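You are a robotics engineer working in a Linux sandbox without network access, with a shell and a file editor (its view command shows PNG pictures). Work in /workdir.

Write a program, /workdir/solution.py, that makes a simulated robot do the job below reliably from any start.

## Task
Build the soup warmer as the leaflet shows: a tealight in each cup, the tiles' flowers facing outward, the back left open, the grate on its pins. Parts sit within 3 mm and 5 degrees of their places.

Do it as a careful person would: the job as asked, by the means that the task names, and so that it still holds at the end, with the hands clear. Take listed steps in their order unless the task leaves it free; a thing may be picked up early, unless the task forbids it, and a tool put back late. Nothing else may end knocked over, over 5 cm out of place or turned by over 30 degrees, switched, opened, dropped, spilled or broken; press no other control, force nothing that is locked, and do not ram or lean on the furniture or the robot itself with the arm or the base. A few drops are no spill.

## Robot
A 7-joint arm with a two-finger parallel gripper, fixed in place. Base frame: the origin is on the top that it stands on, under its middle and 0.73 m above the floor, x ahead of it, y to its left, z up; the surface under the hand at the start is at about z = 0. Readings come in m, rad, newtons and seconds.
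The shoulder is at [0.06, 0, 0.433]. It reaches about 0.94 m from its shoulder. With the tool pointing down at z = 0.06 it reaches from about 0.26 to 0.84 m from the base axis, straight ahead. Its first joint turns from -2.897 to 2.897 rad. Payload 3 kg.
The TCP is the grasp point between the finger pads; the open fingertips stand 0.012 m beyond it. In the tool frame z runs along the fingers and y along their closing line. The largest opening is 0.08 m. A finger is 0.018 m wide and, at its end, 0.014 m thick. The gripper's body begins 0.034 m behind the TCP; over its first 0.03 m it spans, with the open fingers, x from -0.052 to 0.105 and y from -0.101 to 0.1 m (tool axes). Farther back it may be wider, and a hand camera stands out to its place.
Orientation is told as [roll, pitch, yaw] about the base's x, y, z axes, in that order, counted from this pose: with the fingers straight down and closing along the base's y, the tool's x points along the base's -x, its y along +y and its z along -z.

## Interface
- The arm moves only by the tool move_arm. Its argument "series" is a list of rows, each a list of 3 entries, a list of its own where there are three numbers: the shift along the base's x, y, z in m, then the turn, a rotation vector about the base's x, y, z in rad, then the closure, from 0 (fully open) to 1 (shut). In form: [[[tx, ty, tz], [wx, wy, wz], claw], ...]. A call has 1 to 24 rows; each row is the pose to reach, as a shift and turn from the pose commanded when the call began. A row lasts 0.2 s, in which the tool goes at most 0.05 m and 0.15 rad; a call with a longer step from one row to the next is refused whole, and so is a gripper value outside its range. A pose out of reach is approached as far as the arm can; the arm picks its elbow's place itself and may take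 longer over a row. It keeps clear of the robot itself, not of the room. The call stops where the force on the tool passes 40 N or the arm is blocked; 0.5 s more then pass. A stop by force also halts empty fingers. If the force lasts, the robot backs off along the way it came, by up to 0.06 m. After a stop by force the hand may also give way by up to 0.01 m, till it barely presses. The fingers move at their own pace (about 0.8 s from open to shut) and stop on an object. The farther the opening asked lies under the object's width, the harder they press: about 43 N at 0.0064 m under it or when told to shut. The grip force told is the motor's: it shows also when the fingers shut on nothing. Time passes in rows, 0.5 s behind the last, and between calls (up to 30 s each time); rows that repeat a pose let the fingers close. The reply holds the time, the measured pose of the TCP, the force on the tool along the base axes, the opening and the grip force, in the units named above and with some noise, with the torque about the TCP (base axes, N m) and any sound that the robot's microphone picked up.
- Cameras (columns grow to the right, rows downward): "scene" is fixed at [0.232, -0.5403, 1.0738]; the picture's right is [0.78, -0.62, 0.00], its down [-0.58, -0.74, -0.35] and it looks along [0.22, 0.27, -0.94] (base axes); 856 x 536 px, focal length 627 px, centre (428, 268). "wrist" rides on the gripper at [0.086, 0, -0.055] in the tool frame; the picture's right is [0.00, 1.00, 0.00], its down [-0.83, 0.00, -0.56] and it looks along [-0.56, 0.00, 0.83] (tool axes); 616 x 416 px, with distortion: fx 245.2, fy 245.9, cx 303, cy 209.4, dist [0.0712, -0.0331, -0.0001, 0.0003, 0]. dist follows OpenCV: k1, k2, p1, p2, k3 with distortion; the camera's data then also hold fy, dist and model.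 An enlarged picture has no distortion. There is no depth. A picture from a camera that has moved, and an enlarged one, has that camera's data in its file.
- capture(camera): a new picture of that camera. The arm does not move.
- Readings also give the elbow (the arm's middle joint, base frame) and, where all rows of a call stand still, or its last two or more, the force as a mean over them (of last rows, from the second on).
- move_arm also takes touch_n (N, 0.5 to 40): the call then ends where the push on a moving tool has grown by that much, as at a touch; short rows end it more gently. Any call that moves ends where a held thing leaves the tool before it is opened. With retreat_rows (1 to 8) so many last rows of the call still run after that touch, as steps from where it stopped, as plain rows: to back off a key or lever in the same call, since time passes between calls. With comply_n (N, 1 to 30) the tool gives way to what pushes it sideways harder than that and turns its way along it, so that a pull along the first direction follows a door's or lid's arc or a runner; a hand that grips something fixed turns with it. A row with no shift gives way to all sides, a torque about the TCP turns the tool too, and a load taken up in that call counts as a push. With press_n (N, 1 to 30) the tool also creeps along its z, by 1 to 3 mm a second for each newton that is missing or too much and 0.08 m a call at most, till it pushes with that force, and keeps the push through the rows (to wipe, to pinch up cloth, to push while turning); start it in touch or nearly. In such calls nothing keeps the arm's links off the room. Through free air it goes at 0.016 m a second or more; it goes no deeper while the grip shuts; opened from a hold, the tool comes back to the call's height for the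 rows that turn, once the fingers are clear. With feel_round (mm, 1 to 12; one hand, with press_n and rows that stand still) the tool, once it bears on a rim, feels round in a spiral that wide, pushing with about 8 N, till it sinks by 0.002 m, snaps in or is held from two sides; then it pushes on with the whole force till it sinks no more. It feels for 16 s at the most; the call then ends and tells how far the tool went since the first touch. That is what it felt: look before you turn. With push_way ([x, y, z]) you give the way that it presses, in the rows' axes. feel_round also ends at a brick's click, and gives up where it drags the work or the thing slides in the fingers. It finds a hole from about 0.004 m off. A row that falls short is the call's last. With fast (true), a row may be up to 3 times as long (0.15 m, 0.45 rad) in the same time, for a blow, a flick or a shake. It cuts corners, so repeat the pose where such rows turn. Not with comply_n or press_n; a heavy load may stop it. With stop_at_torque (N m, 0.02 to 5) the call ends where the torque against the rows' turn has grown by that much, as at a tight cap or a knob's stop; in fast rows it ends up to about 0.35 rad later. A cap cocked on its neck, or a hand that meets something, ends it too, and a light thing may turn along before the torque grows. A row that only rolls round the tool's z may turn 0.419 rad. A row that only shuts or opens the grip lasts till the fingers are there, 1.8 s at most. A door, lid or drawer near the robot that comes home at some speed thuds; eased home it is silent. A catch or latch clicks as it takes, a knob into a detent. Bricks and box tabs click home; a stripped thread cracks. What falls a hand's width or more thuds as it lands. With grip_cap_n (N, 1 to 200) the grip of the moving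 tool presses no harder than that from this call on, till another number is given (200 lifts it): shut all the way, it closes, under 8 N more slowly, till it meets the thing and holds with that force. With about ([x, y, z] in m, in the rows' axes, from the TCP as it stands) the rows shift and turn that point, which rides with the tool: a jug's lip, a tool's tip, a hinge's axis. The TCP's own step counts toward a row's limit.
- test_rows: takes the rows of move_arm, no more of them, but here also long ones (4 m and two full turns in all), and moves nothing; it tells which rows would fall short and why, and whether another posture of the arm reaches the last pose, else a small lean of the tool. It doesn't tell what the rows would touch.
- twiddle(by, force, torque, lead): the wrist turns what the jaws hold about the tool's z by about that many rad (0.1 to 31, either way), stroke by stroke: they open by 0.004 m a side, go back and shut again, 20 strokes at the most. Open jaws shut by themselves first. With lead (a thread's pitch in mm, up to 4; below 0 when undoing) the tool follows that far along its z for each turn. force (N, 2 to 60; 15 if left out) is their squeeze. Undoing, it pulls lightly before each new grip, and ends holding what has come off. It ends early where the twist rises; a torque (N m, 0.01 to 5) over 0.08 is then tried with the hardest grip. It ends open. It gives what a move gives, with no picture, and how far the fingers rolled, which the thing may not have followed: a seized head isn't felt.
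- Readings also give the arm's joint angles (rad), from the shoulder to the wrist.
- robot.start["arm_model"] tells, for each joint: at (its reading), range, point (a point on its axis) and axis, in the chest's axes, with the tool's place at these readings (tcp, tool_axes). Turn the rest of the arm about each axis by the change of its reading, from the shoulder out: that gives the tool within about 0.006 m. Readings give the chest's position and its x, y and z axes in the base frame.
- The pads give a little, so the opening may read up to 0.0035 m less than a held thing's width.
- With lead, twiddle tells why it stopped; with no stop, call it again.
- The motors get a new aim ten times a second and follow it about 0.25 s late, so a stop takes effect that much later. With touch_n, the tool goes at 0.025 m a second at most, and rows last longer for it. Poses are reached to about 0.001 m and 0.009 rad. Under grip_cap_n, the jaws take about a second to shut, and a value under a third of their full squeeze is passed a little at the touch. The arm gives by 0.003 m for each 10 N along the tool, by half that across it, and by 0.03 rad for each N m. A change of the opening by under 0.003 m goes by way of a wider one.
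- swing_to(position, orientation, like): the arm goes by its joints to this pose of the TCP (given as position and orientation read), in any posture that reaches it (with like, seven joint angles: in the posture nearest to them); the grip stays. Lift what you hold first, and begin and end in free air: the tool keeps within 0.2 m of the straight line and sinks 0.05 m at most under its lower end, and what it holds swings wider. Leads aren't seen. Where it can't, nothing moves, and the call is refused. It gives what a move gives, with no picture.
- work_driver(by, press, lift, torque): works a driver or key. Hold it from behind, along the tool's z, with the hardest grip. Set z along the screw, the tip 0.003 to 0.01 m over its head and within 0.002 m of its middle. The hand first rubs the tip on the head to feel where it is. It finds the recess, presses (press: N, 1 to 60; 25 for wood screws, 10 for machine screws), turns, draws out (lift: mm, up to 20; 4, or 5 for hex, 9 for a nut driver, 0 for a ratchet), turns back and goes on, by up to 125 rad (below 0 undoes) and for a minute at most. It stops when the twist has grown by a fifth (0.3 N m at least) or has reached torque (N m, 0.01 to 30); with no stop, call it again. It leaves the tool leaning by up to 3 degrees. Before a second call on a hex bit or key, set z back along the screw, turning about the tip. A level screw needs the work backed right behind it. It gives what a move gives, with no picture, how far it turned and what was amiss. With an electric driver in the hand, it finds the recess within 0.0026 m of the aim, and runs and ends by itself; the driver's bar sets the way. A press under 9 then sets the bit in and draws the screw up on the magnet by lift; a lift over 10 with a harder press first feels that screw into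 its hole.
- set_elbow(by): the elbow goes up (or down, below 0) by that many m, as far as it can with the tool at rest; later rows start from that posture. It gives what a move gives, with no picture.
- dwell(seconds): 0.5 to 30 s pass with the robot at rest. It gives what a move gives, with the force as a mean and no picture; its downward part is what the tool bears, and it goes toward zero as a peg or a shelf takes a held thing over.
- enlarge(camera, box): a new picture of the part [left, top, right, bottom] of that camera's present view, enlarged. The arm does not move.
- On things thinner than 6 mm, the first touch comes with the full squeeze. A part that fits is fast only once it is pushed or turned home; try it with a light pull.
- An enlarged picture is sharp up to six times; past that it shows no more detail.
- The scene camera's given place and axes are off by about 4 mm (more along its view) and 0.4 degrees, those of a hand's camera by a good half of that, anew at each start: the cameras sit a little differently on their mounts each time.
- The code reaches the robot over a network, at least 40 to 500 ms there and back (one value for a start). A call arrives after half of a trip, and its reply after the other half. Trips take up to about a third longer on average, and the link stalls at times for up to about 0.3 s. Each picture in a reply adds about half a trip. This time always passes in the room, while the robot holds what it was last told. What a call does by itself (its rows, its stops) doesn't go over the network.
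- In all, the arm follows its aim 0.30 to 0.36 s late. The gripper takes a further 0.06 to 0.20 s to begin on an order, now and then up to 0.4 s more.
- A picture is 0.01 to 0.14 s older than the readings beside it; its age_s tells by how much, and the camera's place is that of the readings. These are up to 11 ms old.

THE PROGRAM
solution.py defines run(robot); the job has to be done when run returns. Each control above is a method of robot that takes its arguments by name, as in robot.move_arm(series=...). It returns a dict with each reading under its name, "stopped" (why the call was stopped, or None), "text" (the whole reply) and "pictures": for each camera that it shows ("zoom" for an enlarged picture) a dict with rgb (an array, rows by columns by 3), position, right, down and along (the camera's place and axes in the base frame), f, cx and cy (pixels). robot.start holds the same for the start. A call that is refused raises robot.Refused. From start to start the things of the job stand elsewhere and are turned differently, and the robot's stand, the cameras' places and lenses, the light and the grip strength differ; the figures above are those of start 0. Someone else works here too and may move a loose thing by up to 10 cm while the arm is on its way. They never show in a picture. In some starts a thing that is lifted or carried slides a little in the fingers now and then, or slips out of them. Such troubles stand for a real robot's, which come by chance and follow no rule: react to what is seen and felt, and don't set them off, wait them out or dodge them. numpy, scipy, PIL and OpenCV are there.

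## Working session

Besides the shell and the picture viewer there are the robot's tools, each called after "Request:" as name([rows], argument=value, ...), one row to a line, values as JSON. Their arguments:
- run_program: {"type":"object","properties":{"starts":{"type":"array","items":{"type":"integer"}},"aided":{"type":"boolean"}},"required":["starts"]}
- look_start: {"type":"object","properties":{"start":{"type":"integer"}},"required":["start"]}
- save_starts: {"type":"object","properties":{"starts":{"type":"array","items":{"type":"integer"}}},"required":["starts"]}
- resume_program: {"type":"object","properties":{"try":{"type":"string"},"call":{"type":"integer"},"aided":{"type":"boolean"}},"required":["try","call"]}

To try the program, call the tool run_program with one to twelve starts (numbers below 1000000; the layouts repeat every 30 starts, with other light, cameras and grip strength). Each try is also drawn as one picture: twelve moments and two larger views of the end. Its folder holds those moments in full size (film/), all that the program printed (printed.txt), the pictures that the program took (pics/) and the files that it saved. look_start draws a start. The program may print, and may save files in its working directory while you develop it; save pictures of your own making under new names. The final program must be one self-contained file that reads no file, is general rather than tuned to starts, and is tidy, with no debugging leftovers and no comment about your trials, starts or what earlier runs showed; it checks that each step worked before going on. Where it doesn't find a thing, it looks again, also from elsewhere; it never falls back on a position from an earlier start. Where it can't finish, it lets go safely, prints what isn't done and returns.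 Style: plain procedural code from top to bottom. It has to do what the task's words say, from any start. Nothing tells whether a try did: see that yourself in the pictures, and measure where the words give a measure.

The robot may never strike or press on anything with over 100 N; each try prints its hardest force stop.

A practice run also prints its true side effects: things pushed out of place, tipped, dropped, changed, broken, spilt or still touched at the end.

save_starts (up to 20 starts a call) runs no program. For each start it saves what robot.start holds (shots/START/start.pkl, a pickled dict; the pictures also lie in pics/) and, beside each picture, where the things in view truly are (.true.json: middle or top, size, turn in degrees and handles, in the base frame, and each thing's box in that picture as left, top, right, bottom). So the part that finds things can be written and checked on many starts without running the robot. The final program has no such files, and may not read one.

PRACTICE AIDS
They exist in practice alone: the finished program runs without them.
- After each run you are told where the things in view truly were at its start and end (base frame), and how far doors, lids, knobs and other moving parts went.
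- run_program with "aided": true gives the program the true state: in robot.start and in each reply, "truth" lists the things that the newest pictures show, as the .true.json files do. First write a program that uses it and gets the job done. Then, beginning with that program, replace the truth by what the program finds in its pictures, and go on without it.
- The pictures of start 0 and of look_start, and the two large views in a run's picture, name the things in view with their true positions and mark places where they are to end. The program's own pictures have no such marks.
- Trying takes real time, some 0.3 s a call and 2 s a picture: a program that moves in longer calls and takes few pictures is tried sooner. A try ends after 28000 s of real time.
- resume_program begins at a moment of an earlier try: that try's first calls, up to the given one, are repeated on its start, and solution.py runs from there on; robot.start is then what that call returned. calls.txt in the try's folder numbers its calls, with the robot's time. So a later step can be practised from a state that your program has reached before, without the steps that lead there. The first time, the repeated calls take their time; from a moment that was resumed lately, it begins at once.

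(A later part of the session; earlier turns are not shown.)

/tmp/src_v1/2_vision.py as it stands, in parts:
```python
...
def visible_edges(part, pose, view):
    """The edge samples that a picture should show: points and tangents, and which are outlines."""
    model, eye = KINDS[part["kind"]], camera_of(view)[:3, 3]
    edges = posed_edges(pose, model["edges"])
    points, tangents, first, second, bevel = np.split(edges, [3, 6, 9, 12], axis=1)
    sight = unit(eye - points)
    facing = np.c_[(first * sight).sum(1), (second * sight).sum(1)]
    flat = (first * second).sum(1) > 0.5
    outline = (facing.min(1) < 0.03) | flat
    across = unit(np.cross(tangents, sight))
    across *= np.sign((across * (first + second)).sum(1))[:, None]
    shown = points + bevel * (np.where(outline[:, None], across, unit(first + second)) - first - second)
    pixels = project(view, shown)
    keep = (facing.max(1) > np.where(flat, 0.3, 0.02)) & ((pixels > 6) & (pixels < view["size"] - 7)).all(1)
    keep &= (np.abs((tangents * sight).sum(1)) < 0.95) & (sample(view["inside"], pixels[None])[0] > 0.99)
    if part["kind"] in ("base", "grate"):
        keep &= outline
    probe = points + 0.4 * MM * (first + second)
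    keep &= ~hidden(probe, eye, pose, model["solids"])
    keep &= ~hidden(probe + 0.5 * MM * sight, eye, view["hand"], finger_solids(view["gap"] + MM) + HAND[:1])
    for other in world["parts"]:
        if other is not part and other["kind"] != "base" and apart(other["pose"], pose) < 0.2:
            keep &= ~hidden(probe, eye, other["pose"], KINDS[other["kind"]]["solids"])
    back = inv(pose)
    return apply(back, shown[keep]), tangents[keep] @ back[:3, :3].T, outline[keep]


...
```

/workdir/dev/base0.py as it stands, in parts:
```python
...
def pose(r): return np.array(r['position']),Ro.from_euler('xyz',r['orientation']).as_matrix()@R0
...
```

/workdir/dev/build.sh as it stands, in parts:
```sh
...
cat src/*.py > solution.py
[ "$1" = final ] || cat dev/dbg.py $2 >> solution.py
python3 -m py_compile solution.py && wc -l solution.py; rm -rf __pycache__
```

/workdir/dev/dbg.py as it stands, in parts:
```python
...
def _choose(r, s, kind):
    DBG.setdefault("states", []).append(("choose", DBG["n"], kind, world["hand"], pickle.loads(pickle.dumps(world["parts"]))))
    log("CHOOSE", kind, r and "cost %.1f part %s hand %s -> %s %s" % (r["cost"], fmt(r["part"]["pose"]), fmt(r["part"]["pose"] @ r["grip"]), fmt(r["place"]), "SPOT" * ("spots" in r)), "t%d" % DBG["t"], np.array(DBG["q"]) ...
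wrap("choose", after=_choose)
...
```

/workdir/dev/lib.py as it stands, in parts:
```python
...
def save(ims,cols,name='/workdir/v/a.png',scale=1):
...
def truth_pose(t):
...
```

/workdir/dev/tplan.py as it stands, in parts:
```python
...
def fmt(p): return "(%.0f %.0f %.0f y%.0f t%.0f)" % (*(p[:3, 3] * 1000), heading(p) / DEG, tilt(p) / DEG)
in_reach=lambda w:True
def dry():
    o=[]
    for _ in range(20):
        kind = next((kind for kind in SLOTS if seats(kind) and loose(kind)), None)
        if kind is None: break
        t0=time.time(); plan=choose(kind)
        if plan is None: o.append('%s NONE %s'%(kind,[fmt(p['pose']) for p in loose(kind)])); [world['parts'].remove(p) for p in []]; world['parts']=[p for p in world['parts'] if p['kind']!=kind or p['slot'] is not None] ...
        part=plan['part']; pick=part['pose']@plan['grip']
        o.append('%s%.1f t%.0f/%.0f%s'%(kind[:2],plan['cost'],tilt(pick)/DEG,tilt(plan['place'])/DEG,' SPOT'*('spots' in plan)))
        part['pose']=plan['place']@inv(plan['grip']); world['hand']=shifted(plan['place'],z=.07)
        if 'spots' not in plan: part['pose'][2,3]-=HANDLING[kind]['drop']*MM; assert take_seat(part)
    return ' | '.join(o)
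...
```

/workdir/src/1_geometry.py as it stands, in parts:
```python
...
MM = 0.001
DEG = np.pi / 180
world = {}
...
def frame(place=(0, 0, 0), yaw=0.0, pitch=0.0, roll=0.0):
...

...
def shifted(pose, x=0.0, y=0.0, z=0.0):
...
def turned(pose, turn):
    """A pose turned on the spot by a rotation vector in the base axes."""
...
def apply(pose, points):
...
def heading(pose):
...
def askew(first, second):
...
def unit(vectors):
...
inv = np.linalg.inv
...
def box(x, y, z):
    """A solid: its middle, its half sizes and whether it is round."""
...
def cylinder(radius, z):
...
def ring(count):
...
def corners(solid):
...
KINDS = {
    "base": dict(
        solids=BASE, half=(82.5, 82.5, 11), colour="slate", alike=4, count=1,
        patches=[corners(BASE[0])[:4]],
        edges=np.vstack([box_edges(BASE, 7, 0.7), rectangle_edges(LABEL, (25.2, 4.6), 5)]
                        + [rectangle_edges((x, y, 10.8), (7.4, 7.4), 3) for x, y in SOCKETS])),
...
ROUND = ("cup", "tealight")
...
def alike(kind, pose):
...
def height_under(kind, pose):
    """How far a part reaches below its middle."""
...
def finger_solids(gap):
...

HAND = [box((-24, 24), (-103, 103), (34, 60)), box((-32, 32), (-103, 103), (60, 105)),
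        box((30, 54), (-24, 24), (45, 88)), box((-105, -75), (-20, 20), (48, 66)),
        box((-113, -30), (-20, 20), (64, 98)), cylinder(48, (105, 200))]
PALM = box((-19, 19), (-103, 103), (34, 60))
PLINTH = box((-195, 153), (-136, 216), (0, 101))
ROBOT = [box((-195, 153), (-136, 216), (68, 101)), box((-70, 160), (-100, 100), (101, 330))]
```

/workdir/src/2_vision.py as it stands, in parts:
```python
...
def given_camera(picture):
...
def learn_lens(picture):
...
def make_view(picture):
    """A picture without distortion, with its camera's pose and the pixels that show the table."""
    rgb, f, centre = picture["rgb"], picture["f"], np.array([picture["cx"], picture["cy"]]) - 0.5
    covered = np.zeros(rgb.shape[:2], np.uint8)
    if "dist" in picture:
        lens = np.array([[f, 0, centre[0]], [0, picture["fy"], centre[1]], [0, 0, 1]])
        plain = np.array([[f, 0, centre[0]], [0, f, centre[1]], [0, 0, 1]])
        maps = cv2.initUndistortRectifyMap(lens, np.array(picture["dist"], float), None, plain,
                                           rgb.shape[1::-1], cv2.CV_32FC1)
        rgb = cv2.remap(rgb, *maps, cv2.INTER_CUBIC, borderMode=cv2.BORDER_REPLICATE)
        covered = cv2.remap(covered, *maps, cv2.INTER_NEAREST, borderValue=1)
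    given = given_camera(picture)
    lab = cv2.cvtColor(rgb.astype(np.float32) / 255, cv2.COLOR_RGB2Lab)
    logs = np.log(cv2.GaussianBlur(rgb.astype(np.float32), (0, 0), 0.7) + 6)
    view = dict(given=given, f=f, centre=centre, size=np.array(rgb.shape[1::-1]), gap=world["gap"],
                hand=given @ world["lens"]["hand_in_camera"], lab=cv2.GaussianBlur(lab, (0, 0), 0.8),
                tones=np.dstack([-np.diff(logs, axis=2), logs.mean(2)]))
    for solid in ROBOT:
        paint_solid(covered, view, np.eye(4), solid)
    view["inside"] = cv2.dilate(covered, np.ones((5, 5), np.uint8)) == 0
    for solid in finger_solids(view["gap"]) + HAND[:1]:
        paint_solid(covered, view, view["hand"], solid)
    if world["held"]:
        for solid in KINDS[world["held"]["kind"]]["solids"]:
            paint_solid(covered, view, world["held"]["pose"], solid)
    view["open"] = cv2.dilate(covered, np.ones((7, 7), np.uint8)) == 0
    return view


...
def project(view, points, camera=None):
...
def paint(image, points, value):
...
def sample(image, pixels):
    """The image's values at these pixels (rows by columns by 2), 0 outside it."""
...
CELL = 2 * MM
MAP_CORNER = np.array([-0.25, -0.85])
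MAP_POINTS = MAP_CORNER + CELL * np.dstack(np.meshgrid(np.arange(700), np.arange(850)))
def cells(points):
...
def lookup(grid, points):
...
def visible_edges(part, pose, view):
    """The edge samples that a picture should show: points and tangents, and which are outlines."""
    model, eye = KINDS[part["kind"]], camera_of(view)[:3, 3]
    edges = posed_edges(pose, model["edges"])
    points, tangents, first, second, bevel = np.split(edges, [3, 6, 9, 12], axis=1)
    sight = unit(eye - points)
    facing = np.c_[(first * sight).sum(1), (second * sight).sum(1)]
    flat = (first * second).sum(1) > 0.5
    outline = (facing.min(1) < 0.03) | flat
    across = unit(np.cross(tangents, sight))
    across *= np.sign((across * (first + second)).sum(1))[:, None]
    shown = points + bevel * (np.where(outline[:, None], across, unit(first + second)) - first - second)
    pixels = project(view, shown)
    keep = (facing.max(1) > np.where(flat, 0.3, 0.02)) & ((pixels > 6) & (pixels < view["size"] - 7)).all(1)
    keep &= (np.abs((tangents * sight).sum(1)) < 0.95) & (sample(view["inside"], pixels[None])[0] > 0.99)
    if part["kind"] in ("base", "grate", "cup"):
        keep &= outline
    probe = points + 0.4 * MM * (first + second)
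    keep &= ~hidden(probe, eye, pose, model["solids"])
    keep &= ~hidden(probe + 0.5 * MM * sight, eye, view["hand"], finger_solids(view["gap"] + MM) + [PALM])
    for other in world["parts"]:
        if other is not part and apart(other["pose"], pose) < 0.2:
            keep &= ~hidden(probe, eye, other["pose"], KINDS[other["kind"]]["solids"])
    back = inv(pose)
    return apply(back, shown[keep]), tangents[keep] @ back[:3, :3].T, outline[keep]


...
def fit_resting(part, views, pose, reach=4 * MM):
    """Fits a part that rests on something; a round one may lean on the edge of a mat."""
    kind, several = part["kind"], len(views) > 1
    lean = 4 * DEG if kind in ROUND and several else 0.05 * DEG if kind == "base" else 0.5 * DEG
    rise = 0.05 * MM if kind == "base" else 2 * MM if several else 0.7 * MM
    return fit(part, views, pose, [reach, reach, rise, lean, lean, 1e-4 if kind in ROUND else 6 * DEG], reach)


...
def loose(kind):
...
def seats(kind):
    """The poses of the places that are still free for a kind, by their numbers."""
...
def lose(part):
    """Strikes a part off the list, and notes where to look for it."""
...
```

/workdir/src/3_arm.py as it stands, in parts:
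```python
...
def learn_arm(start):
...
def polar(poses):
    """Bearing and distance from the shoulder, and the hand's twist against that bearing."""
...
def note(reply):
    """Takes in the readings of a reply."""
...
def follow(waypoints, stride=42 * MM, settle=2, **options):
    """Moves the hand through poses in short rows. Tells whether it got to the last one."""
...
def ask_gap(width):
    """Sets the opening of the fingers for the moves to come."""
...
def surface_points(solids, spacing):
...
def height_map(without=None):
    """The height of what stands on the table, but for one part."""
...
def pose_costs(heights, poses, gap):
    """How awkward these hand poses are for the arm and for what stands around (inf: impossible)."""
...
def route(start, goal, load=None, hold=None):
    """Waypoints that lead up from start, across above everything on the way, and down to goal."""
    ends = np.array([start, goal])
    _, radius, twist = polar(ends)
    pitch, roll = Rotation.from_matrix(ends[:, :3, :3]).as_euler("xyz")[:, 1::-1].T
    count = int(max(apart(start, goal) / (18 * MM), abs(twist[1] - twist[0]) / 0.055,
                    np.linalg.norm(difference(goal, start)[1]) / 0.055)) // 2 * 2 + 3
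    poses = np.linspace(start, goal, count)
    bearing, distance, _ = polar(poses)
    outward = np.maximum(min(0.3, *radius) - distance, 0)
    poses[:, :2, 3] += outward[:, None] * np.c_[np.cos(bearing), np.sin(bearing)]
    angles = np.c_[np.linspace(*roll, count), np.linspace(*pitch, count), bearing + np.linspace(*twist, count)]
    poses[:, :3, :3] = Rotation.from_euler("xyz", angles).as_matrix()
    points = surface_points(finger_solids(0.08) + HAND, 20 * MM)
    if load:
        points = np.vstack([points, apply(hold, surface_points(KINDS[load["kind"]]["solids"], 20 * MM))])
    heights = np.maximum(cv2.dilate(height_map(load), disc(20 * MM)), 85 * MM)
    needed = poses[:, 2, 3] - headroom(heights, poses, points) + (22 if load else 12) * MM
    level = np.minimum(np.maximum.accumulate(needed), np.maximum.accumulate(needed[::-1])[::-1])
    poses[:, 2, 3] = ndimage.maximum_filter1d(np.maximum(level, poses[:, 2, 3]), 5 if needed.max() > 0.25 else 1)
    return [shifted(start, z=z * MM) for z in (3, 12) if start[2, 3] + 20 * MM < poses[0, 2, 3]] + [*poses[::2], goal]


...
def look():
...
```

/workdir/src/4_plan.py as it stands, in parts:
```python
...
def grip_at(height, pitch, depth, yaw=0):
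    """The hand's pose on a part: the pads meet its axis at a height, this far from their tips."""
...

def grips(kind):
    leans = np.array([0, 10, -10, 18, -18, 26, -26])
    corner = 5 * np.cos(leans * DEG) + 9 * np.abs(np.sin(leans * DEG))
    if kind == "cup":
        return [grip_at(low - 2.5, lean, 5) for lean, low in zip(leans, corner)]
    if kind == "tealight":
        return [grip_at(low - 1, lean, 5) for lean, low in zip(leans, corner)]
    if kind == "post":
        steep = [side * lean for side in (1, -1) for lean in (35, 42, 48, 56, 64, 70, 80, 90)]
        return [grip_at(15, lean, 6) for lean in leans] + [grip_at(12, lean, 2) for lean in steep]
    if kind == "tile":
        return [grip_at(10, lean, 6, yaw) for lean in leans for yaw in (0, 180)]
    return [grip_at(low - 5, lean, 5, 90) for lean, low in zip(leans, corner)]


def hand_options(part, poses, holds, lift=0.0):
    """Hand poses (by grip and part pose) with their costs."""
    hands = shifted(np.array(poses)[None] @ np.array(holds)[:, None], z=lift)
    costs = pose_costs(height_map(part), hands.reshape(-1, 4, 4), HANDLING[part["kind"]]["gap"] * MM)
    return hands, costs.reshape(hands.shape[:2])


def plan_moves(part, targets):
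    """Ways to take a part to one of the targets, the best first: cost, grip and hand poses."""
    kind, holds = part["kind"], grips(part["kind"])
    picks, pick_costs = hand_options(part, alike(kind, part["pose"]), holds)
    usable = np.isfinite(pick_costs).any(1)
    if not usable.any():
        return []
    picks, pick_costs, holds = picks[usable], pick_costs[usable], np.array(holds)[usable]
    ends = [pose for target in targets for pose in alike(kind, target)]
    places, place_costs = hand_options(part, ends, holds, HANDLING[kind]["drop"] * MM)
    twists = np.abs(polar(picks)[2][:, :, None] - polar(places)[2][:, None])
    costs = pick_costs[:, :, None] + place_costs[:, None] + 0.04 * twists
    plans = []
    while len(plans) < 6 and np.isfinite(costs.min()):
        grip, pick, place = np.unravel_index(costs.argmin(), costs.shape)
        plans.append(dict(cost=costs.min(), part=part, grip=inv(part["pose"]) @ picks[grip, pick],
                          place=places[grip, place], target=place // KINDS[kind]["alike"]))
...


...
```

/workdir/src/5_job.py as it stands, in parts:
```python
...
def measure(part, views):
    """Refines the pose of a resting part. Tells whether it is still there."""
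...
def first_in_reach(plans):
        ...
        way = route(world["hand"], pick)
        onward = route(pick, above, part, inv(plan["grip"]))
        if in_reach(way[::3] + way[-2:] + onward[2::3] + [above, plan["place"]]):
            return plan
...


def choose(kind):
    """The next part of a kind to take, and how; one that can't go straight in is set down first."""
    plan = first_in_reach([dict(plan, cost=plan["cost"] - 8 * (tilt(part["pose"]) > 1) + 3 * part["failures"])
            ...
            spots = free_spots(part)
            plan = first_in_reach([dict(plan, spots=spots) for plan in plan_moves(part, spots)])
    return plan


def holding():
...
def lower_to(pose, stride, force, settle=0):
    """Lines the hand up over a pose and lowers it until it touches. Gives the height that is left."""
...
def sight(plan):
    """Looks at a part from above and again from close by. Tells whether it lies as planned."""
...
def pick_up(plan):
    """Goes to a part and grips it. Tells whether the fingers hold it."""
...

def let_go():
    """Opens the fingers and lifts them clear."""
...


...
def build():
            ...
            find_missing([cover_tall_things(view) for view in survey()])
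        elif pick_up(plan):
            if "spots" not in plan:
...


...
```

View /workdir/v/a.png

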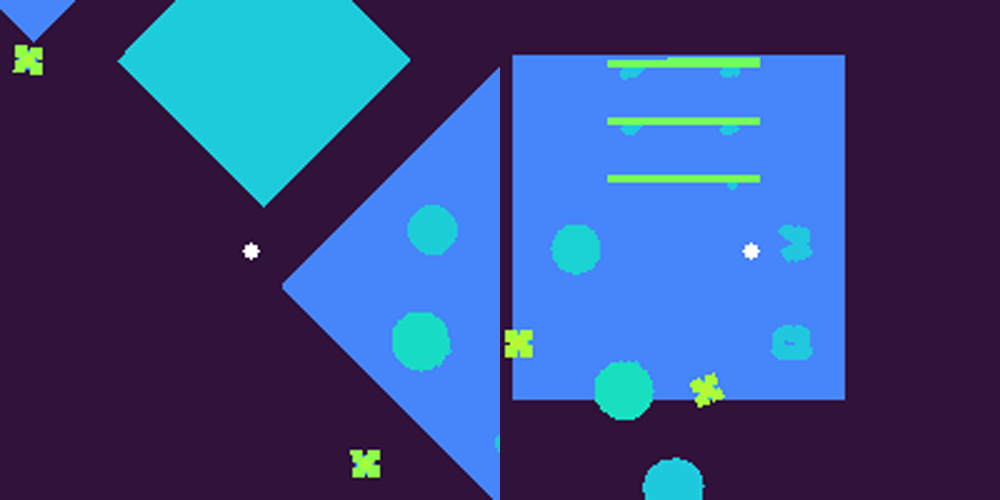

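```bash
cd /workdir && ls shots | tr '\n' ' '; python3 - <<'E'
import json,glob
for n in (13,):
    for f in glob.glob(f'/workdir/shots/{n}/pics/*scene*.true.json'):
        d=json.load(open(f)); print(d.keys())
        for t in d['things']: print({k:v for k,v in t.items() if k not in('box','handles')})
import numpy as np
for n in range(30):
    T={}
    for f in glob.glob(f'/workdir/shots/{n}/pics/*.true.json'):
        for t in json.load(open(f))['things']: T[tuple(t['centre'])]=t
    print(n,len(T),end=' | ')
E
```

```text
0 1 10 11 12 13 14 15 16 17 18 19 2 20 21 22 23 24 25 26 27 28 29 3 4 5 6 7 8 9 dict_keys(['time_s', 'things'])
{'name': 'warmer base', 'centre': [0.491, 0.148, 0.011], 'size': [0.165, 0.165, 0.022], 'yaw': -91.0, 'tilt': 0, 'foot_top_z': [0.0, 0.022]}
{'name': 'candle cup', 'centre': [0.708, 0.181, 0.017], 'size': [0.045, 0.045, 0.018], 'yaw': -164.0, 'tilt': 0, 'foot_top_z': [0.008, 0.026]}
{'name': 'tealight', 'centre': [0.67, 0.295, 0.016], 'size': [0.038, 0.038, 0.016], 'yaw': 0.0, 'tilt': 0, 'foot_top_z': [0.008, 0.024]}
{'name': 'candle cup', 'centre': [0.747, 0.105, 0.009], 'size': [0.045, 0.045, 0.018], 'yaw': -124.0, 'tilt': 0, 'foot_top_z': [0.0, 0.018]}
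{'name': 'tealight', 'centre': [0.811, 0.296, 0.016], 'size': [0.038, 0.038, 0.016], 'yaw': 23.0, 'tilt': 0, 'foot_top_z': [0.008, 0.024]}
{'name': 'grooved post', 'centre': [0.774, 0.182, 0.045], 'size': [0.02, 0.02, 0.073], 'yaw': -71.0, 'tilt': 0, 'foot_top_z': [0.008, 0.081]}
{'name': 'grooved post', 'centre': [0.624, 0.22, 0.045], 'size': [0.02, 0.02, 0.073], 'yaw': 4.0, 'tilt': 0, 'foot_top_z': [0.008, 0.081]}
{'name': 'flowered tile', 'centre': [0.755, 0.351, 0.033], 'size': [0.119, 0.004, 0.05], 'yaw': 0.0, 'tilt': 0, 'foot_top_z': [0.008, 0.058]}
{'name': 'flowered tile', 'centre': [0.755, 0.397, 0.033], 'size': [0.119, 0.004, 0.05], 'yaw': 0.0, 'tilt': 0, 'foot_top_z': [0.008, 0.058]}
{'name': 'flowered tile', 'centre': [0.755, 0.443, 0.033], 'size': [0.119, 0.004, 0.05], 'yaw': 0.0, 'tilt': 0, 'foot_top_z': [0.008, 0.058]}
{'name': 'pot grate', 'centre': [0.177, 0.36, 0.021], 'size': [0.148, 0.148, 0.009], 'yaw': 0.0, 'tilt': 0, 'foot_top_z': [0.016, 0.025]}
{'name': 'leaflet', 'centre': [0.296, 0.576, 0.133], 'size': [0.42, 0.193, 0.265], 'yaw': 0.0, 'tilt': 0, 'foot_top_z': [0.0, 0.265]}
{'name': 'parts board', 'centre': [0.168, 0.315, 0.011], 'size': [0.27, 0.28, 0.021], 'yaw': 0.0, 'tilt': 0, 'foot_top_z': [0.0, 0.021]}
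{'name': 'parts board', 'centre': [0.755, 0.315, 0.011], 'size': [0.27, 0.28, 0.022], 'yaw': 0.0, 'tilt': 0, 'foot_top_z': [0.0, 0.022]}
0 13 | 1 13 | 2 14 | 3 16 | 4 15 | 5 16 | 6 15 | 7 15 | 8 14 | 9 15 | 10 14 | 11 13 | 12 13 | 13 14 | 14 15 | 15 16 | 16 15 | 17 15 | 18 14 | 19 14 | 20 12 | 21 13 | 22 15 | 23 13 | 24 15 | 25 16 | 26 14 | 27 15 | 28 12 | 29 14 | 
```

```bash
cd /workdir && cat > dev/t6.py <<'E'
exec(open('/workdir/dev/lib.py').read())
def T_of(n):
    T={}
    for f in glob.glob(f'/workdir/shots/{n}/pics/*.true.json'):
        for t in json.load(open(f))['things']: T[tuple(t['centre'])]=t
    return list(T.values())
for n in range(30):
    for t in T_of(n):
        if 'post' in t['name'] and t['tilt']>5: print(n,{k:v for k,v in t.items() if k not in ('name','box')})
for n in (9,12,13,14):
    world.clear(); world.update(pickle.load(open(f'/tmp/w{n}.pkl','rb')))
    k,lab,st,cen=cv2.connectedComponentsWithStats((world['holders']>0).astype(np.uint8))
    for b in T_of(n):
        if 'board' in b['name']:
            P=inv(truth_pose(b)); print(n,b['size'][2],b['yaw'],[(tuple(np.round(apply(P,[*(MAP_CORNER+c*CELL),0])[:2]*1000).astype(int).tolist()),int(s[4])) for c,s in zip(cen[1:],st[1:]) if np.abs(apply(P,[*(MAP_CORNER+c*CELL),0])[:2]).max()<.14 and s[4]>100])
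E
python3 dev/t6.py
```

```text
0 {'centre': [0.469, -0.279, 0.01], 'size': [0.02, 0.02, 0.073], 'yaw': -172.0, 'tilt': 90, 'foot_top_z': [0.0, 0.02]}
1 {'centre': [0.52, -0.289, 0.01], 'size': [0.02, 0.02, 0.073], 'yaw': 82.0, 'tilt': 90, 'foot_top_z': [0.0, 0.02]}
4 {'centre': [0.571, -0.38, 0.01], 'size': [0.02, 0.02, 0.073], 'yaw': -145.0, 'tilt': 90, 'foot_top_z': [0.0, 0.02]}
10 {'centre': [0.266, -0.091, 0.01], 'size': [0.02, 0.02, 0.073], 'yaw': 144.0, 'tilt': 90, 'foot_top_z': [0.0, 0.02]}
17 {'centre': [0.171, 0.12, 0.01], 'size': [0.02, 0.02, 0.073], 'yaw': 167.0, 'tilt': 90, 'foot_top_z': [0.0, 0.02]}
18 {'centre': [0.344, -0.024, 0.01], 'size': [0.02, 0.02, 0.073], 'yaw': -90.0, 'tilt': 90, 'foot_top_z': [0.0, 0.02]}
19 {'centre': [0.287, 0.155, 0.01], 'size': [0.02, 0.02, 0.073], 'yaw': -104.0, 'tilt': 90, 'foot_top_z': [0.0, 0.02]}
24 {'centre': [0.186, 0.123, 0.01], 'size': [0.02, 0.02, 0.073], 'yaw': 122.0, 'tilt': 90, 'foot_top_z': [0.0, 0.02]}
9 0.021 -45.0 [((50, -105), 207), ((-40, -106), 234)]
12 0.022 0.0 [((88, -95), 217), ((88, -15), 220)]
13 0.021 0.0 [((-35, -101), 113), ((50, -103), 163)]
13 0.022 0.0 [((88, -95), 193), ((91, -14), 142)]
14 0.021 -45.0 [((49, -104), 176), ((-41, -107), 195)]
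```

```bash
cd /workdir && python3 - <<'E'
def sub(path, old, new, count=1):
    s=open(path).read()
    assert old in s, (path, old[:60])
    open(path,'w').write(s.replace(old,new,count))
g='src/1_geometry.py'
s=open(g).read()
i,j=s.index("HAND = ["),s.index("PLINTH = box(")
s=s[:i]+'''HAND = [box((-19, 19), (-103, 103), (34, 44)), box((-24, 24), (-103, 103), (44, 60)),
        box((-32, 32), (-103, 103), (60, 105)), box((30, 54), (-24, 24), (45, 88)),
        box((-105, -75), (-20, 20), (48, 66)), box((-113, -30), (-20, 20), (64, 98)),
        cylinder(48, (105, 200))]
'''+s[j:]
open(g,'w').write(s)
v='src/2_vision.py'
sub(v,"+ [PALM])","+ HAND[:1])")
sub(v,'finger_solids(view["gap"]) + HAND[:1]:','finger_solids(view["gap"]) + HAND[:2]:')
sub(v,'''    lean = 4 * DEG if kind in ROUND and several else 0.05 * DEG if kind == "base" else 0.5 * DEG
''','''    uneven = np.ptp(lookup(world["ground"], pose[:3, 3] + 28 * MM * ring(12))) > 0
    lean = 0.05 * DEG if kind == "base" else 4 * DEG if kind in ROUND and uneven else 0.5 * DEG
''')
p='src/4_plan.py'
s=open(p).read()
s=s.replace('gap=58','gap=55').replace('gap=52','gap=49').replace('gap=36','gap=31').replace('gap=22','gap=17').replace('gap=19','gap=18')
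i,j=s.index("def grips("),s.index("def hand_options")
s=s[:i]+'''def grips(kind):
    """The hand's poses on a part, each with a cost if it is a makeshift."""
    leans = np.array([0, 6, -6, 12, -12, 19, -19, 26, -26])
    corner = 5 * np.cos(leans * DEG) + 9 * np.abs(np.sin(leans * DEG))
    if kind in ROUND:
        lowest = -2.5 if kind == "cup" else -1
        return [(grip_at(lowest + low + higher, lean, 5), 0.6 * higher)
                for lean, low in zip(leans, corner) for higher in (0, 2.5)]
    if kind == "post":
        steep = [side * lean for side in (1, -1) for lean in (35, 42, 48, 56, 64, 70, 80, 90)]
        return ([(grip_at(15, lean, 6), 0) for lean in leans] + [(grip_at(12, lean, 2), 0) for lean in steep]
                + [(grip_at(height, lean, 2), 1) for height in (22, 0, -14) for lean in steep if abs(lean) > 60])
    if kind == "tile":
        return [(grip_at(10, lean, 6, yaw), 0) for lean in leans for yaw in (0, 180)]
    return [(grip_at(low - 5, lean, 5, 90), 0) for lean, low in zip(leans, corner)]


'''+s[j:]
s=s.replace('''    kind, holds = part["kind"], grips(part["kind"])
    picks, pick_costs = hand_options(part, alike(kind, part["pose"]), holds)
''','''    kind, (holds, makeshift) = part["kind"], zip(*grips(part["kind"]))
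    picks, pick_costs = hand_options(part, alike(kind, part["pose"]), holds)
    pick_costs += np.array(makeshift)[:, None]
''')
open(p,'w').write(s)
E
cat > dev/tworld.py <<'E'
exec(open('/workdir/dev/tplan.py').read().split("if __name__")[0])
def T_of(n):
    T={}
    for f in glob.glob(f'/workdir/shots/{n}/pics/*.true.json'):
        for t in json.load(open(f))['things']: T[tuple(t['centre'])]=t
    return list(T.values())
def truth_world(n,lying=0):
    s=pickle.load(open(f'/workdir/shots/{n}/start.pkl','rb')); T=T_of(n)
    Z=np.zeros(MAP_POINTS.shape[:2],np.float32)
    world.clear(); world.update(mount=np.eye(4),gap=0.08,parts=[],lost=[],tall=Z.copy(),ground=Z.copy(),holders=Z.copy(),held=None,hold=None)
    note(s); learn_arm(s); learn_lens(s['pictures']['wrist'])
    for t in T:
        P=truth_pose(t)
        if 'board' in t['name']:
            paint(world['ground'],cells(apply(P,corners(box((-135,135),(-140,140),(0,1))))),0.008)
            for x,y in ((88,-95),(88,-15)) if t['size'][2]>.0215 else ((50,-105),(-40,-105)):
                paint(world['holders'],cells(apply(P,corners(box((x-17,x+17),(y-17,y+17),(0,1))))),0.021)
        elif 'leaflet' in t['name']: paint(world['tall'],cells(apply(P,corners(box((-215,215),(-100,250),(0,1))))),0.28)
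    for t in T:
        kind=[k for k in KINDS if k in t['name']]
        if kind:
            P=truth_pose(t)
            if t['tilt']>60: P=frame(t['centre'],yaw=lying*DEG,pitch=90*DEG)
            elif t['tilt']>1:
                r=ring(24); g=lookup(world['ground'],P[:3,3]+.024*r); d=unit(((g-g.mean())[:,None]*r).sum(0))
                P=turned(P,np.cross(d,[0,0,1])*t['tilt']*DEG)
            world['parts'].append(dict(kind=kind[0],pose=P,slot=None,failures=0))
if __name__=='__main__':
    for n in sys.argv[1:]:
        n,l=(n+':144').split(':')[:2]
        truth_world(int(n),float(l)); t0=time.time(); print(n,dry(),'%.0fs'%(time.time()-t0),flush=True)
E
(python3 dev/tworld.py 0 1 2 3 4 5 6 7 8 9 10 11 12 13 14 > /tmp/a.txt &  python3 dev/tworld.py 15 16 17 18 19 20 21 22 23 24 25 26 27 28 29 > /tmp/b.txt; wait); cat /tmp/a.txt /tmp/b.txt | sed 's/ | / /g; s/ t/\//g'
```

```text
0 cu0.0/0/0 cu0.1/6/6/e0.0/0/0/e0.0/0/0 po0.0/0/0 po0.8/19/19 po1.8/26/26 post NONE ['(469 -279 10 y144/90)']/i0.2/0/0/i0.2/0/0/i0.1/0/0 gr0.3/6/6 17s
1 cu0.0/0/0 cu0.2/0/0/e0.0/0/0/e0.1/6/6 po-4.2/20/70 po0.0/0/0 po0.0/0/0 po0.3/6/6/i0.2/0/0/i0.3/6/6/i0.7/12/12 gr0.0/0/0 19s
2 cu0.1/6/6 cu0.4/12/12/e0.2/6/6/e0.5/12/12 po0.0/0/0 po0.3/6/6 po2.3/35/35 po4.1/48/48/i0.3/6/6/i1.0/12/12/i0.8/12/12 gr0.5/12/12 17s
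3 cu0.0/0/0 cu0.1/1/12/e0.0/0/0/e0.1/6/6 po0.0/0/0 po0.1/6/6 po0.8/6/6 po2.0/35/35/i0.2/0/0/i0.6/12/12/i0.4/12/12 gr0.3/12/12 17s
4 cu0.0/0/0 cu0.0/0/0/e0.0/0/0/e0.1/6/6 po-4.9/26/64 po0.5/19/19 po0.6/12/12 po1.3/12/12/i0.2/0/0/i0.1/0/0/i0.1/0/0 gr0.1/6/6 15s
5 cu0.0/0/0 cu0.1/8/6/e0.0/0/0/e0.8/6/6 po0.0/0/0 po0.0/0/0 po0.9/19/19 po1.3/19/19/i0.2/0/0/i0.2/0/0/i0.2/6/6 gr0.4/12/12 16s
6 cu0.0/0/0 cu0.2/12/12/e0.0/0/0/e0.0/0/0 po0.0/0/0 po0.0/0/0 po0.1/6/6 po1.2/26/26/i0.2/6/6/i0.4/12/12/i3.4/19/19 gr0.1/6/6 17s
7 cu0.0/0/0 cu0.0/6/6/e0.0/0/0/e1.8/26/26 po0.0/0/0 po0.0/0/0 po0.2/6/6 po0.5/12/12/i0.3/6/6/i0.4/12/12/i1.2/26/26 gr0.0/0/0 16s
8 cu0.0/0/0 cu0.1/0/0/e0.0/0/0/e1.0/12/12 po0.0/0/0 po0.2/12/12 po1.1/19/19 post NONE ['(192 100 47 y-44/0)']/i0.2/0/0/i0.3/6/6/i0.2/0/0 gr0.2/12/12 16s
9 cu0.0/0/0 cu0.0/0/0/e0.0/0/0/e0.0/0/0 po0.0/0/0 po0.0/0/0 po1.5/26/26 po2.0/26/26/i0.2/0/0/i0.3/6/6/i0.2/6/6 gr0.2/6/6 18s
10 cu0.0/0/0 cu0.3/6/6/e0.1/6/6/e0.5/12/12 po0.0/0/0 po0.2/0/0 po1.2/26/26 post NONE ['(266 -91 10 y144/90)']/i0.2/0/0/i0.4/12/12/i1.2/12/12 gr0.6/6/6 18s
11 cu0.0/0/0 cu0.2/0/0/e0.0/0/0/e0.0/0/0 po0.0/0/0 po0.2/6/6 po0.5/19/19 po0.6/19/19/i0.2/0/0/i0.2/0/0/i0.1/0/0 gr0.0/0/0 19s
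12 cu0.0/0/0 cu0.2/6/6/e0.0/0/0/e0.0/0/0 po0.0/0/0 po0.0/0/0 po0.8/19/19/i0.2/0/0/i0.2/0/0/i0.1/0/0 gr0.0/0/0 15s
13 cu0.0/6/6 cu0.2/6/6/e0.2/0/0/ealight NONE ['(811 296 16 y23/0)'] po0.0/0/0 po0.0/0/0/i0.2/6/6/i0.4/12/12/i1.2/26/26 gr0.0/0/0 12s
14 cu0.0/0/0 cu0.2/6/6/e0.0/0/0/e0.3/12/12 po0.0/0/0 po0.7/12/12 po1.0/19/19 po1.2/26/26/i0.2/0/0/i0.3/0/0/i0.3/6/6 gr0.1/6/6 21s
15 cu0.0/0/0 cu0.2/0/0/e0.0/0/0/e0.2/0/0 po0.0/0/0 po0.5/19/19 po0.5/12/12 po0.6/6/6/i0.2/0/0/i0.2/0/0/i0.1/0/0 gr0.3/6/6 18s
16 cu0.0/0/0 cu0.0/0/0/e0.0/0/0/ealight NONE ['(768 -459 16 y31/0)'] po0.0/0/0 po0.0/0/0 po0.1/6/6 po0.2/12/12/i0.2/0/0/i0.3/6/6/i0.2/12/12 gr0.1/6/6 19s
17 cu0.0/0/0 cu0.0/0/0/e0.0/0/0/e0.0/0/0 po0.0/0/0 po0.8/6/6 po1.1/19/19 post NONE ['(171 120 10 y144/90)']/i0.2/0/0/i0.2/0/0/i0.1/0/0 gr0.0/0/0 17s
18 cu0.0/0/0 cu0.2/0/0/e0.0/0/0/e0.0/0/0 po0.0/0/0 po0.5/12/12 po0.7/19/19 po1.1/0/90/i0.2/0/0/i0.1/0/0/i0.1/0/0 gr0.1/6/6 17s
19 cu0.0/0/0 cu0.0/0/0/e0.0/0/0/e0.2/0/0 po-1.4/26/64 po0.4/12/12 po0.5/12/12 po1.2/26/26/i0.2/0/0/i0.2/0/0/i0.1/0/0 gr0.0/0/0 17s
20 cu0.1/10/6 cu0.2/12/12/e0.0/0/0/e0.3/6/6 po0.0/0/0 po1.9/35/35/i0.2/0/0/i0.5/12/12/i0.8/12/12 gr0.3/6/6 12s
21 cu0.2/6/6 cu0.6/19/19/e0.2/6/6/e0.6/6/6 po0.0/0/0 po0.2/0/0 po1.1/26/26 po1.9/26/26/i0.3/0/0/i0.4/6/6/i0.5/12/12 gr0.5/12/12 17s
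22 cu0.0/0/0 cu0.0/0/0/e0.0/0/0/e0.0/0/0 po0.0/6/6 po0.5/12/12 po1.1/26/26 po1.5/6/6/i0.2/0/0/i0.2/0/0/i0.1/0/0 gr0.0/0/0 19s
23 cu0.0/0/0 cu0.2/6/6/e0.0/0/0/e0.3/12/12 po0.0/0/0 po0.0/0/0 po1.8/35/35 po3.0/26/26/i0.2/0/0/i0.2/0/0/i0.8/12/12 gr0.6/19/19 17s
24 cu0.0/0/0 cu0.0/0/0/e0.0/0/0/e0.1/6/6 po0.0/0/0 po0.1/0/0 po1.7/35/35 post NONE ['(186 123 10 y144/90)']/i0.2/0/0/i0.2/0/0/i0.1/0/0 gr0.0/0/0 16s
25 cu0.0/0/0 cu0.0/0/0/e0.0/0/0/e1.3/19/19 po0.0/0/0 po0.0/0/0 po0.2/6/6 po2.0/26/26/i0.2/0/0/i0.3/6/6/i0.2/6/6 gr0.1/6/6 17s
26 cu0.0/0/0 cu0.2/12/12/e0.0/0/0/e0.2/6/6 po0.0/0/0 po0.0/0/0 po2.3/26/26 po3.8/42/42/i0.2/0/0/i0.4/12/12/i0.5/12/12 gr0.6/12/12 17s
27 cu0.0/0/0 cu0.0/0/0/e0.0/6/6/e0.8/0/0 po0.0/0/0 po0.0/0/0 po0.6/12/12 po1.1/19/19/i0.2/0/0/i0.2/0/0/i0.1/0/0 gr0.3/6/6 16s
28 cu0.0/0/0 cu0.2/0/0/e0.2/0/0/e0.6/19/19 po0.0/0/0 po0.0/0/0 po0.6/19/19/i0.2/0/0/i0.1/0/0/i0.1/6/6 gr0.0/0/0 15s
29 cu0.0/0/0 cu0.3/6/6/e0.0/0/0/e0.2/6/6 po0.0/0/0 po0.0/0/0 po1.0/19/19 po3.4/48/48/i0.2/0/0/i0.4/12/12/i0.5/12/12 gr0.6/12/12 21s/workdir/src/5_job.py:130: UserWarning: Gimbal lock detected. Setting third angle to zero since it is not possible to uniquely determine all angles.
  plan = first_in_reach([dict(plan, cost=plan["cost"] - 8 * (tilt(part["pose"]) > 1) + 3 * part["failures"])
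```

```bash
cd /workdir && cat > dev/t7.py <<'E'
exec(open('/workdir/dev/lib.py').read())
ims=[]
for n,P in ((0,(.469,-.279,.01)),(8,(.192,.1,.04)),(10,(.266,-.091,.01)),(17,(.171,.12,.01)),(24,(.186,.123,.01)),(16,(.768,-.459,.016))):
    s=pickle.load(open(f'/workdir/shots/{n}/start.pkl','rb')); p=s['pictures']['scene']
    cam=given_camera(p); v=dict(f=p['f'],centre=np.array([p['cx'],p['cy']]))
    g=np.dstack(np.meshgrid(np.linspace(-.15,.15,450),np.linspace(.15,-.15,450)))
    pts=np.dstack([g+P[:2],np.full((450,450),.012)])
    im=sample(p['rgb'],project(v,pts,cam)).astype(np.uint8).copy(); cv2.putText(im,str(n),(5,25),0,1,(255,0,0),2); ims.append(im)
    print(n,cam[:3,3])
save(ims,3)
E
python3 dev/t7.py
```

```text
0 [ 0.2 -0.5  1.1]
8 [ 0.3 -0.3  1.1]
10 [0.2 0.5 0.6]
17 [ 0.3 -0.1  1.1]
24 [ 0.5 -0.2  1.1]
16 [ 0.1 -0.5  0.6]
```

View /workdir/v/a.png

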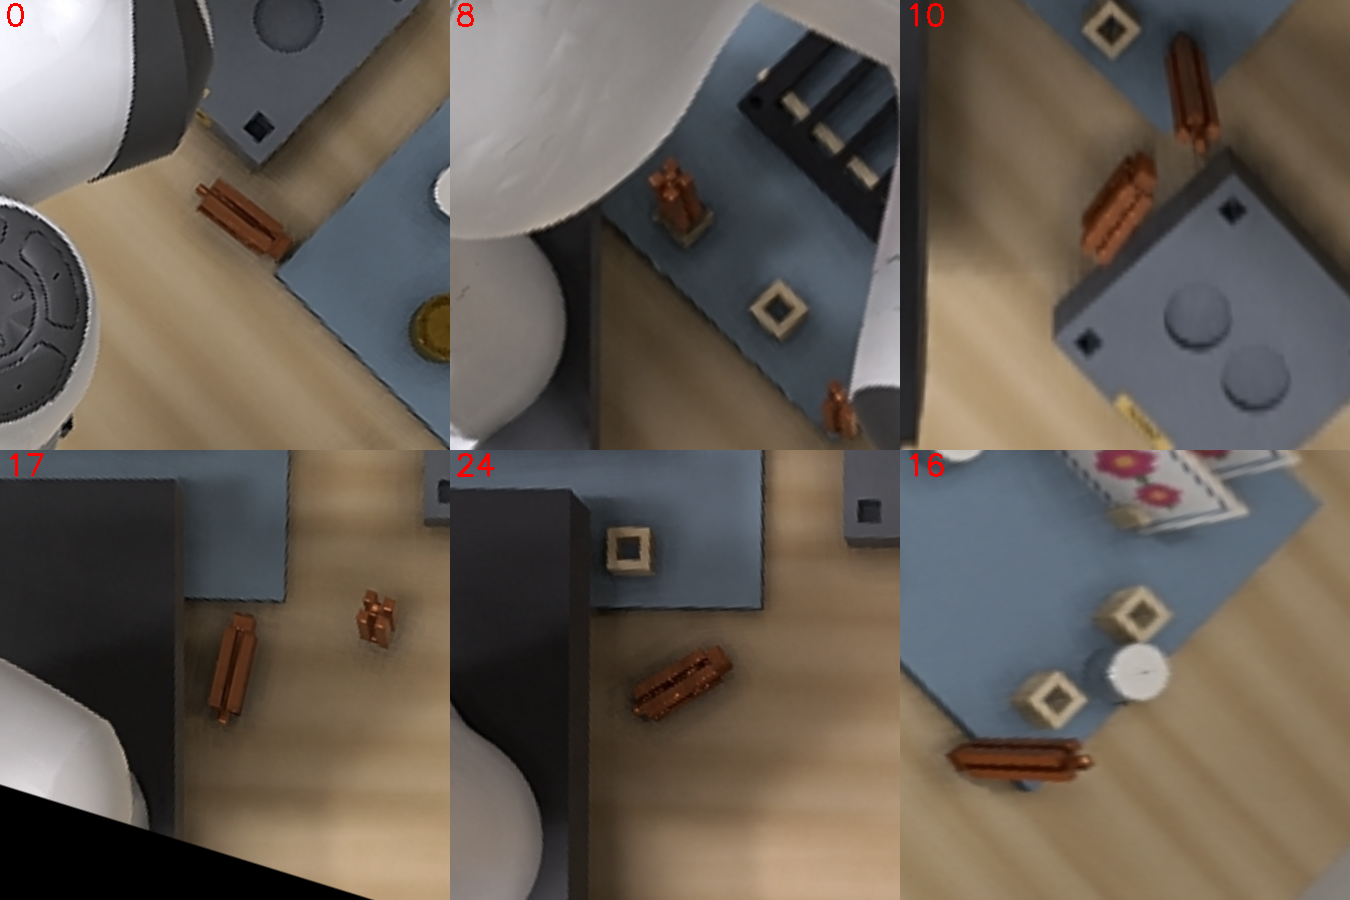

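```bash
cd /workdir && python3 - <<'E'
def sub(path, old, new, count=1):
    s=open(path).read()
    assert old in s, (path, old[:60])
    open(path,'w').write(s.replace(old,new,count))
p='src/4_plan.py'
sub(p,'''                + [(grip_at(height, lean, 2), 1) for height in (22, 0, -14) for lean in steep if abs(lean) > 60])''',
'''                + [(grip_at(24, lean, 5), 1.5) for lean in leans]
                + [(grip_at(height, lean, 2), 1) for height in (22, 0, -14) for lean in steep if abs(lean) > 60])''')
open(p,'a').write('''

def plan_slides(part):
    """Ways to slide a low part into the open under the closed fingertips, the best first."""
    kind, pose, heights = part["kind"], part["pose"], height_map(part)
    half = height_under(kind, pose)
    if half > 15 * MM:
        return []
    room = cv2.distanceTransform((heights < pose[2, 3] - half + 4 * MM).astype(np.uint8), cv2.DIST_L2, 5) * CELL
    body, ways = apply(pose, 0.9 * surface_points(KINDS[kind]["solids"], 6 * MM)), []
    for shift in np.vstack([length * MM * ring(24) for length in (25, 45, 70)]):
        steps = np.linspace(0.1, 1, 10)[:, None] * shift
        level = np.ptp(lookup(world["ground"], pose[:3, 3] + steps)) == 0
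        if level and lookup(room, body + steps[:, None]).min() > 0:
            strain = abs(polar(shifted(pose, *shift))[1] - 0.5)
            ways.append((min(lookup(room, body + shift).min(), 0.06) - 0.3 * strain, shift))
    top = pose[:3, 3] + [0, 0, half]
    hands = np.array([frame(top, yaw * DEG, lean * DEG) @ frame((-9 * MM * np.sign(lean), 0, 12 * MM))
                      for yaw in range(0, 360, 10) for lean in (0, 10, -10, 17, -17, 24, -24, 32, -32, 42)])
    starts, plans = pose_costs(heights, hands, 0), []
    hands, starts = hands[np.isfinite(starts)], starts[np.isfinite(starts)]
    for merit, shift in sorted(ways, key=lambda way: -way[0])[:6 if len(hands) else 0]:
        costs = starts + sum(pose_costs(heights, shifted(hands, *share * shift), 0) for share in (0.5, 1)) / 2
        plans += [dict(cost=costs[k] - 100 * merit, part=part, grip=inv(pose) @ hands[k], slide=shift,
                       place=shifted(hands[k], *shift)) for k in np.argsort(costs)[:2] if np.isfinite(costs[k])]
    return plans
''')
j='src/5_job.py'
sub(j,'''        onward = route(pick, above, part, inv(plan["grip"]))
''','''        onward = [] if "slide" in plan else route(pick, above, part, inv(plan["grip"]))
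''')
sub(j,'''    """The next part of a kind to take, and how; one that can't go straight in is set down first."""''',
'''    """The next part of a kind, and how to take it: straight in, to a free spot, or by sliding it."""''')
sub(j,'''            plan = first_in_reach([dict(plan, spots=spots) for plan in plan_moves(part, spots)])
''','''            plan = first_in_reach([dict(plan, spots=spots) for plan in plan_moves(part, spots)])
    for part in loose(kind):
        plan = plan or first_in_reach(plan_slides(part))
''')
sub(j,'''def let_go():''','''def slide(plan):
    """Presses the closed fingertips lightly on a part and draws it to where it can be gripped."""
    part = plan["part"]
    ask_gap(0)
    if sight(plan):
        lower_to(shifted(part["pose"] @ plan["grip"], z=-12 * MM), 2 * MM, 3)
        start = world["hand"]
        follow([shifted(start, *plan["slide"])], 4 * MM, press_n=5, push_way=[0, 0, -1])
        part["pose"] = shifted(part["pose"], *(world["hand"] - start)[:2, 3])
        follow([shifted(world["hand"], z=z * MM) for z in (5, 80)])
        if not measure(part, [look()]):
            lose(part)


def let_go():''')
sub(j,'''        elif pick_up(plan):''','''        elif "slide" in plan:
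            slide(plan)
        elif pick_up(plan):''')
a='src/3_arm.py'
sub(a,'''    pitch, roll = Rotation.from_matrix(ends[:, :3, :3]).as_euler("xyz")[:, 1::-1].T
''','''    level = Rotation.from_rotvec(np.outer(-heading(ends), [0, 0, 1])).as_matrix() @ ends[:, :3, :3]
    pitch, roll = np.arctan2(-level[:, 2, 0], level[:, 2, 2]), np.arcsin(level[:, 2, 1])
''')
sub(a,'''    angles = np.c_[np.linspace(*roll, count), np.linspace(*pitch, count), bearing + np.linspace(*twist, count)]
    poses[:, :3, :3] = Rotation.from_euler("xyz", angles).as_matrix()
''','''    angles = np.c_[np.linspace(*pitch, count), np.linspace(*roll, count), bearing + np.linspace(*twist, count)]
    poses[:, :3, :3] = Rotation.from_euler("yxz", angles).as_matrix()
''')
s=open('dev/tplan.py').read()
s=s.replace("""' SPOT'*('spots' in plan)))""","""' SPOT'*('spots' in plan)+(' SLIDE%s'%(plan['slide'][:2]*1000) if 'slide' in plan else '')))""")
s=s.replace("if 'spots' not in plan:","if 'spots' not in plan and 'slide' not in plan:")
s=s.replace("in_reach=lambda w:True","in_reach=lambda w:True\nONLY=os.environ.get('ONLY')")
s=s.replace("if seats(kind) and loose(kind))","if seats(kind) and loose(kind) and (not ONLY or kind in ONLY))")
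open('dev/tplan.py','w').write(s)
s=open('dev/dbg.py').read()
s=s.replace('''"SPOT" * ("spots" in r))''','''"SPOT" * ("spots" in r) + "SLIDE" * ("slide" in r))''')
open('dev/dbg.py','w').write(s)
E
python3 - <<'E'
exec(open('/workdir/dev/tworld.py').read().split("if __name__")[0])
truth_world(0)
a=frame((.5,.1,.1),.7,.5,.1); b=frame((.4,-.2,.1),-.4,1.4,-.05); r=route(a,b); print(askew(r[2],a),askew(r[-2],b),len(r))
E
(ONLY=cup,tealight,post python3 dev/tworld.py 0 8 10:58 10:238 13 > /tmp/a.txt &  ONLY=cup,tealight,post python3 dev/tworld.py 16 17:-100 24:30 24:210 > /tmp/b.txt; wait); cat /tmp/a.txt /tmp/b.txt
```

```text
0 cu0.0 t0/0 | cu0.1 t6/6 | te0.0 t0/0 | te0.0 t0/0 | po0.0 t0/0 | po0.8 t19/19 | po1.8 t26/26 | po-5.7 t10/10 SLIDE[-22.5 -39. ] | po3.8 t0/0 SPOT | po-3.9 t10/80 21s
8 cu0.0 t0/0 | cu0.1 t0/0 | te0.0 t0/0 | te1.0 t12/12 | po0.0 t0/0 | po0.2 t12/12 | po1.1 t19/19 | post NONE ['(192 100 47 y-44 t0)'] 18s
10 cu0.0 t0/0 | cu0.3 t6/6 | te0.1 t6/6 | te0.5 t12/12 | po0.0 t0/0 | po0.2 t0/0 | po1.2 t26/26 | po6.2 t10/10 SLIDE[ 0. 70.] | po2.2 t26/26 SPOT | po0.0 t0/0 SPOT | po0.0 t0/0 SPOT | po0.0 t0/0 SPOT | po0.0 t0/0 SPOT | po0.0 t0/0 SPOT | po0.0 t0/0 SPOT | po0.0 t0/0 SPOT | po0.0 t0/0 SPOT | po0.0 t0/0 SPOT | po0.0 t0/0 SPOT | po0.0 t0/0 SPOT 36s
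10 cu0.0 t0/0 | cu0.3 t6/6 | te0.1 t6/6 | te0.5 t12/12 | po0.0 t0/0 | po0.2 t0/0 | po1.2 t26/26 | po6.2 t10/10 SLIDE[ 0. 70.] | po4.7 t17/17 SLIDE[17.7 17.7] | po4.4 t32/32 SLIDE[67.6 18.1] | po1.8 t0/0 SPOT | po0.0 t0/0 SPOT | po0.0 t0/0 SPOT | po0.0 t0/0 SPOT | po0.0 t0/0 SPOT | po0.0 t0/0 SPOT | po0.0 t0/0 SPOT | po0.0 t0/0 SPOT | po0.0 t0/0 SPOT | po0.0 t0/0 SPOT 39s
13 cu0.0 t6/6 | cu0.2 t6/6 | te0.2 t0/0 | te2.7 t17/17 SLIDE[-67.6 -18.1] | te0.0 t0/0 | po0.0 t0/0 | po0.0 t0/0 14s
16 cu0.0 t0/0 | cu0.0 t0/0 | te0.0 t0/0 | te8.1 t32/32 SLIDE[-43.5  11.6] | te0.5 t19/19 | po0.0 t0/0 | po0.0 t0/0 | po0.1 t6/6 | po0.2 t12/12 19s
17 cu0.0 t0/0 | cu0.0 t0/0 | te0.0 t0/0 | te0.0 t0/0 | po0.0 t0/0 | po0.8 t6/6 | po1.1 t19/19 | po9.3 t42/42 SLIDE[ 60.6 -35. ] | po3.0 t32/32 SLIDE[70.  0.] | po-1.5 t26/64 24s
24 cu0.0 t0/0 | cu0.0 t0/0 | te0.0 t0/0 | te0.1 t6/6 | po-4.7 t48/42 | po0.0 t0/0 | po0.1 t0/0 | po2.2 t35/35 18s
24 cu0.0 t0/0 | cu0.0 t0/0 | te0.0 t0/0 | te0.1 t6/6 | po0.0 t0/0 | po0.1 t0/0 | po1.7 t35/35 | po4.9 t32/32 SLIDE[ 67.6 -18.1] | po1.5 t24/24 SLIDE[67.6 18.1] | po0.6 t0/90 25sTraceback (most recent call last):
  File "<stdin>", line 1, in <module>
  File "<string>", line 1
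    exec(open('/workdir/dev/tplan.py').read().split("
                                                    ^
SyntaxError: unterminated string literal (detected at line 1)
```

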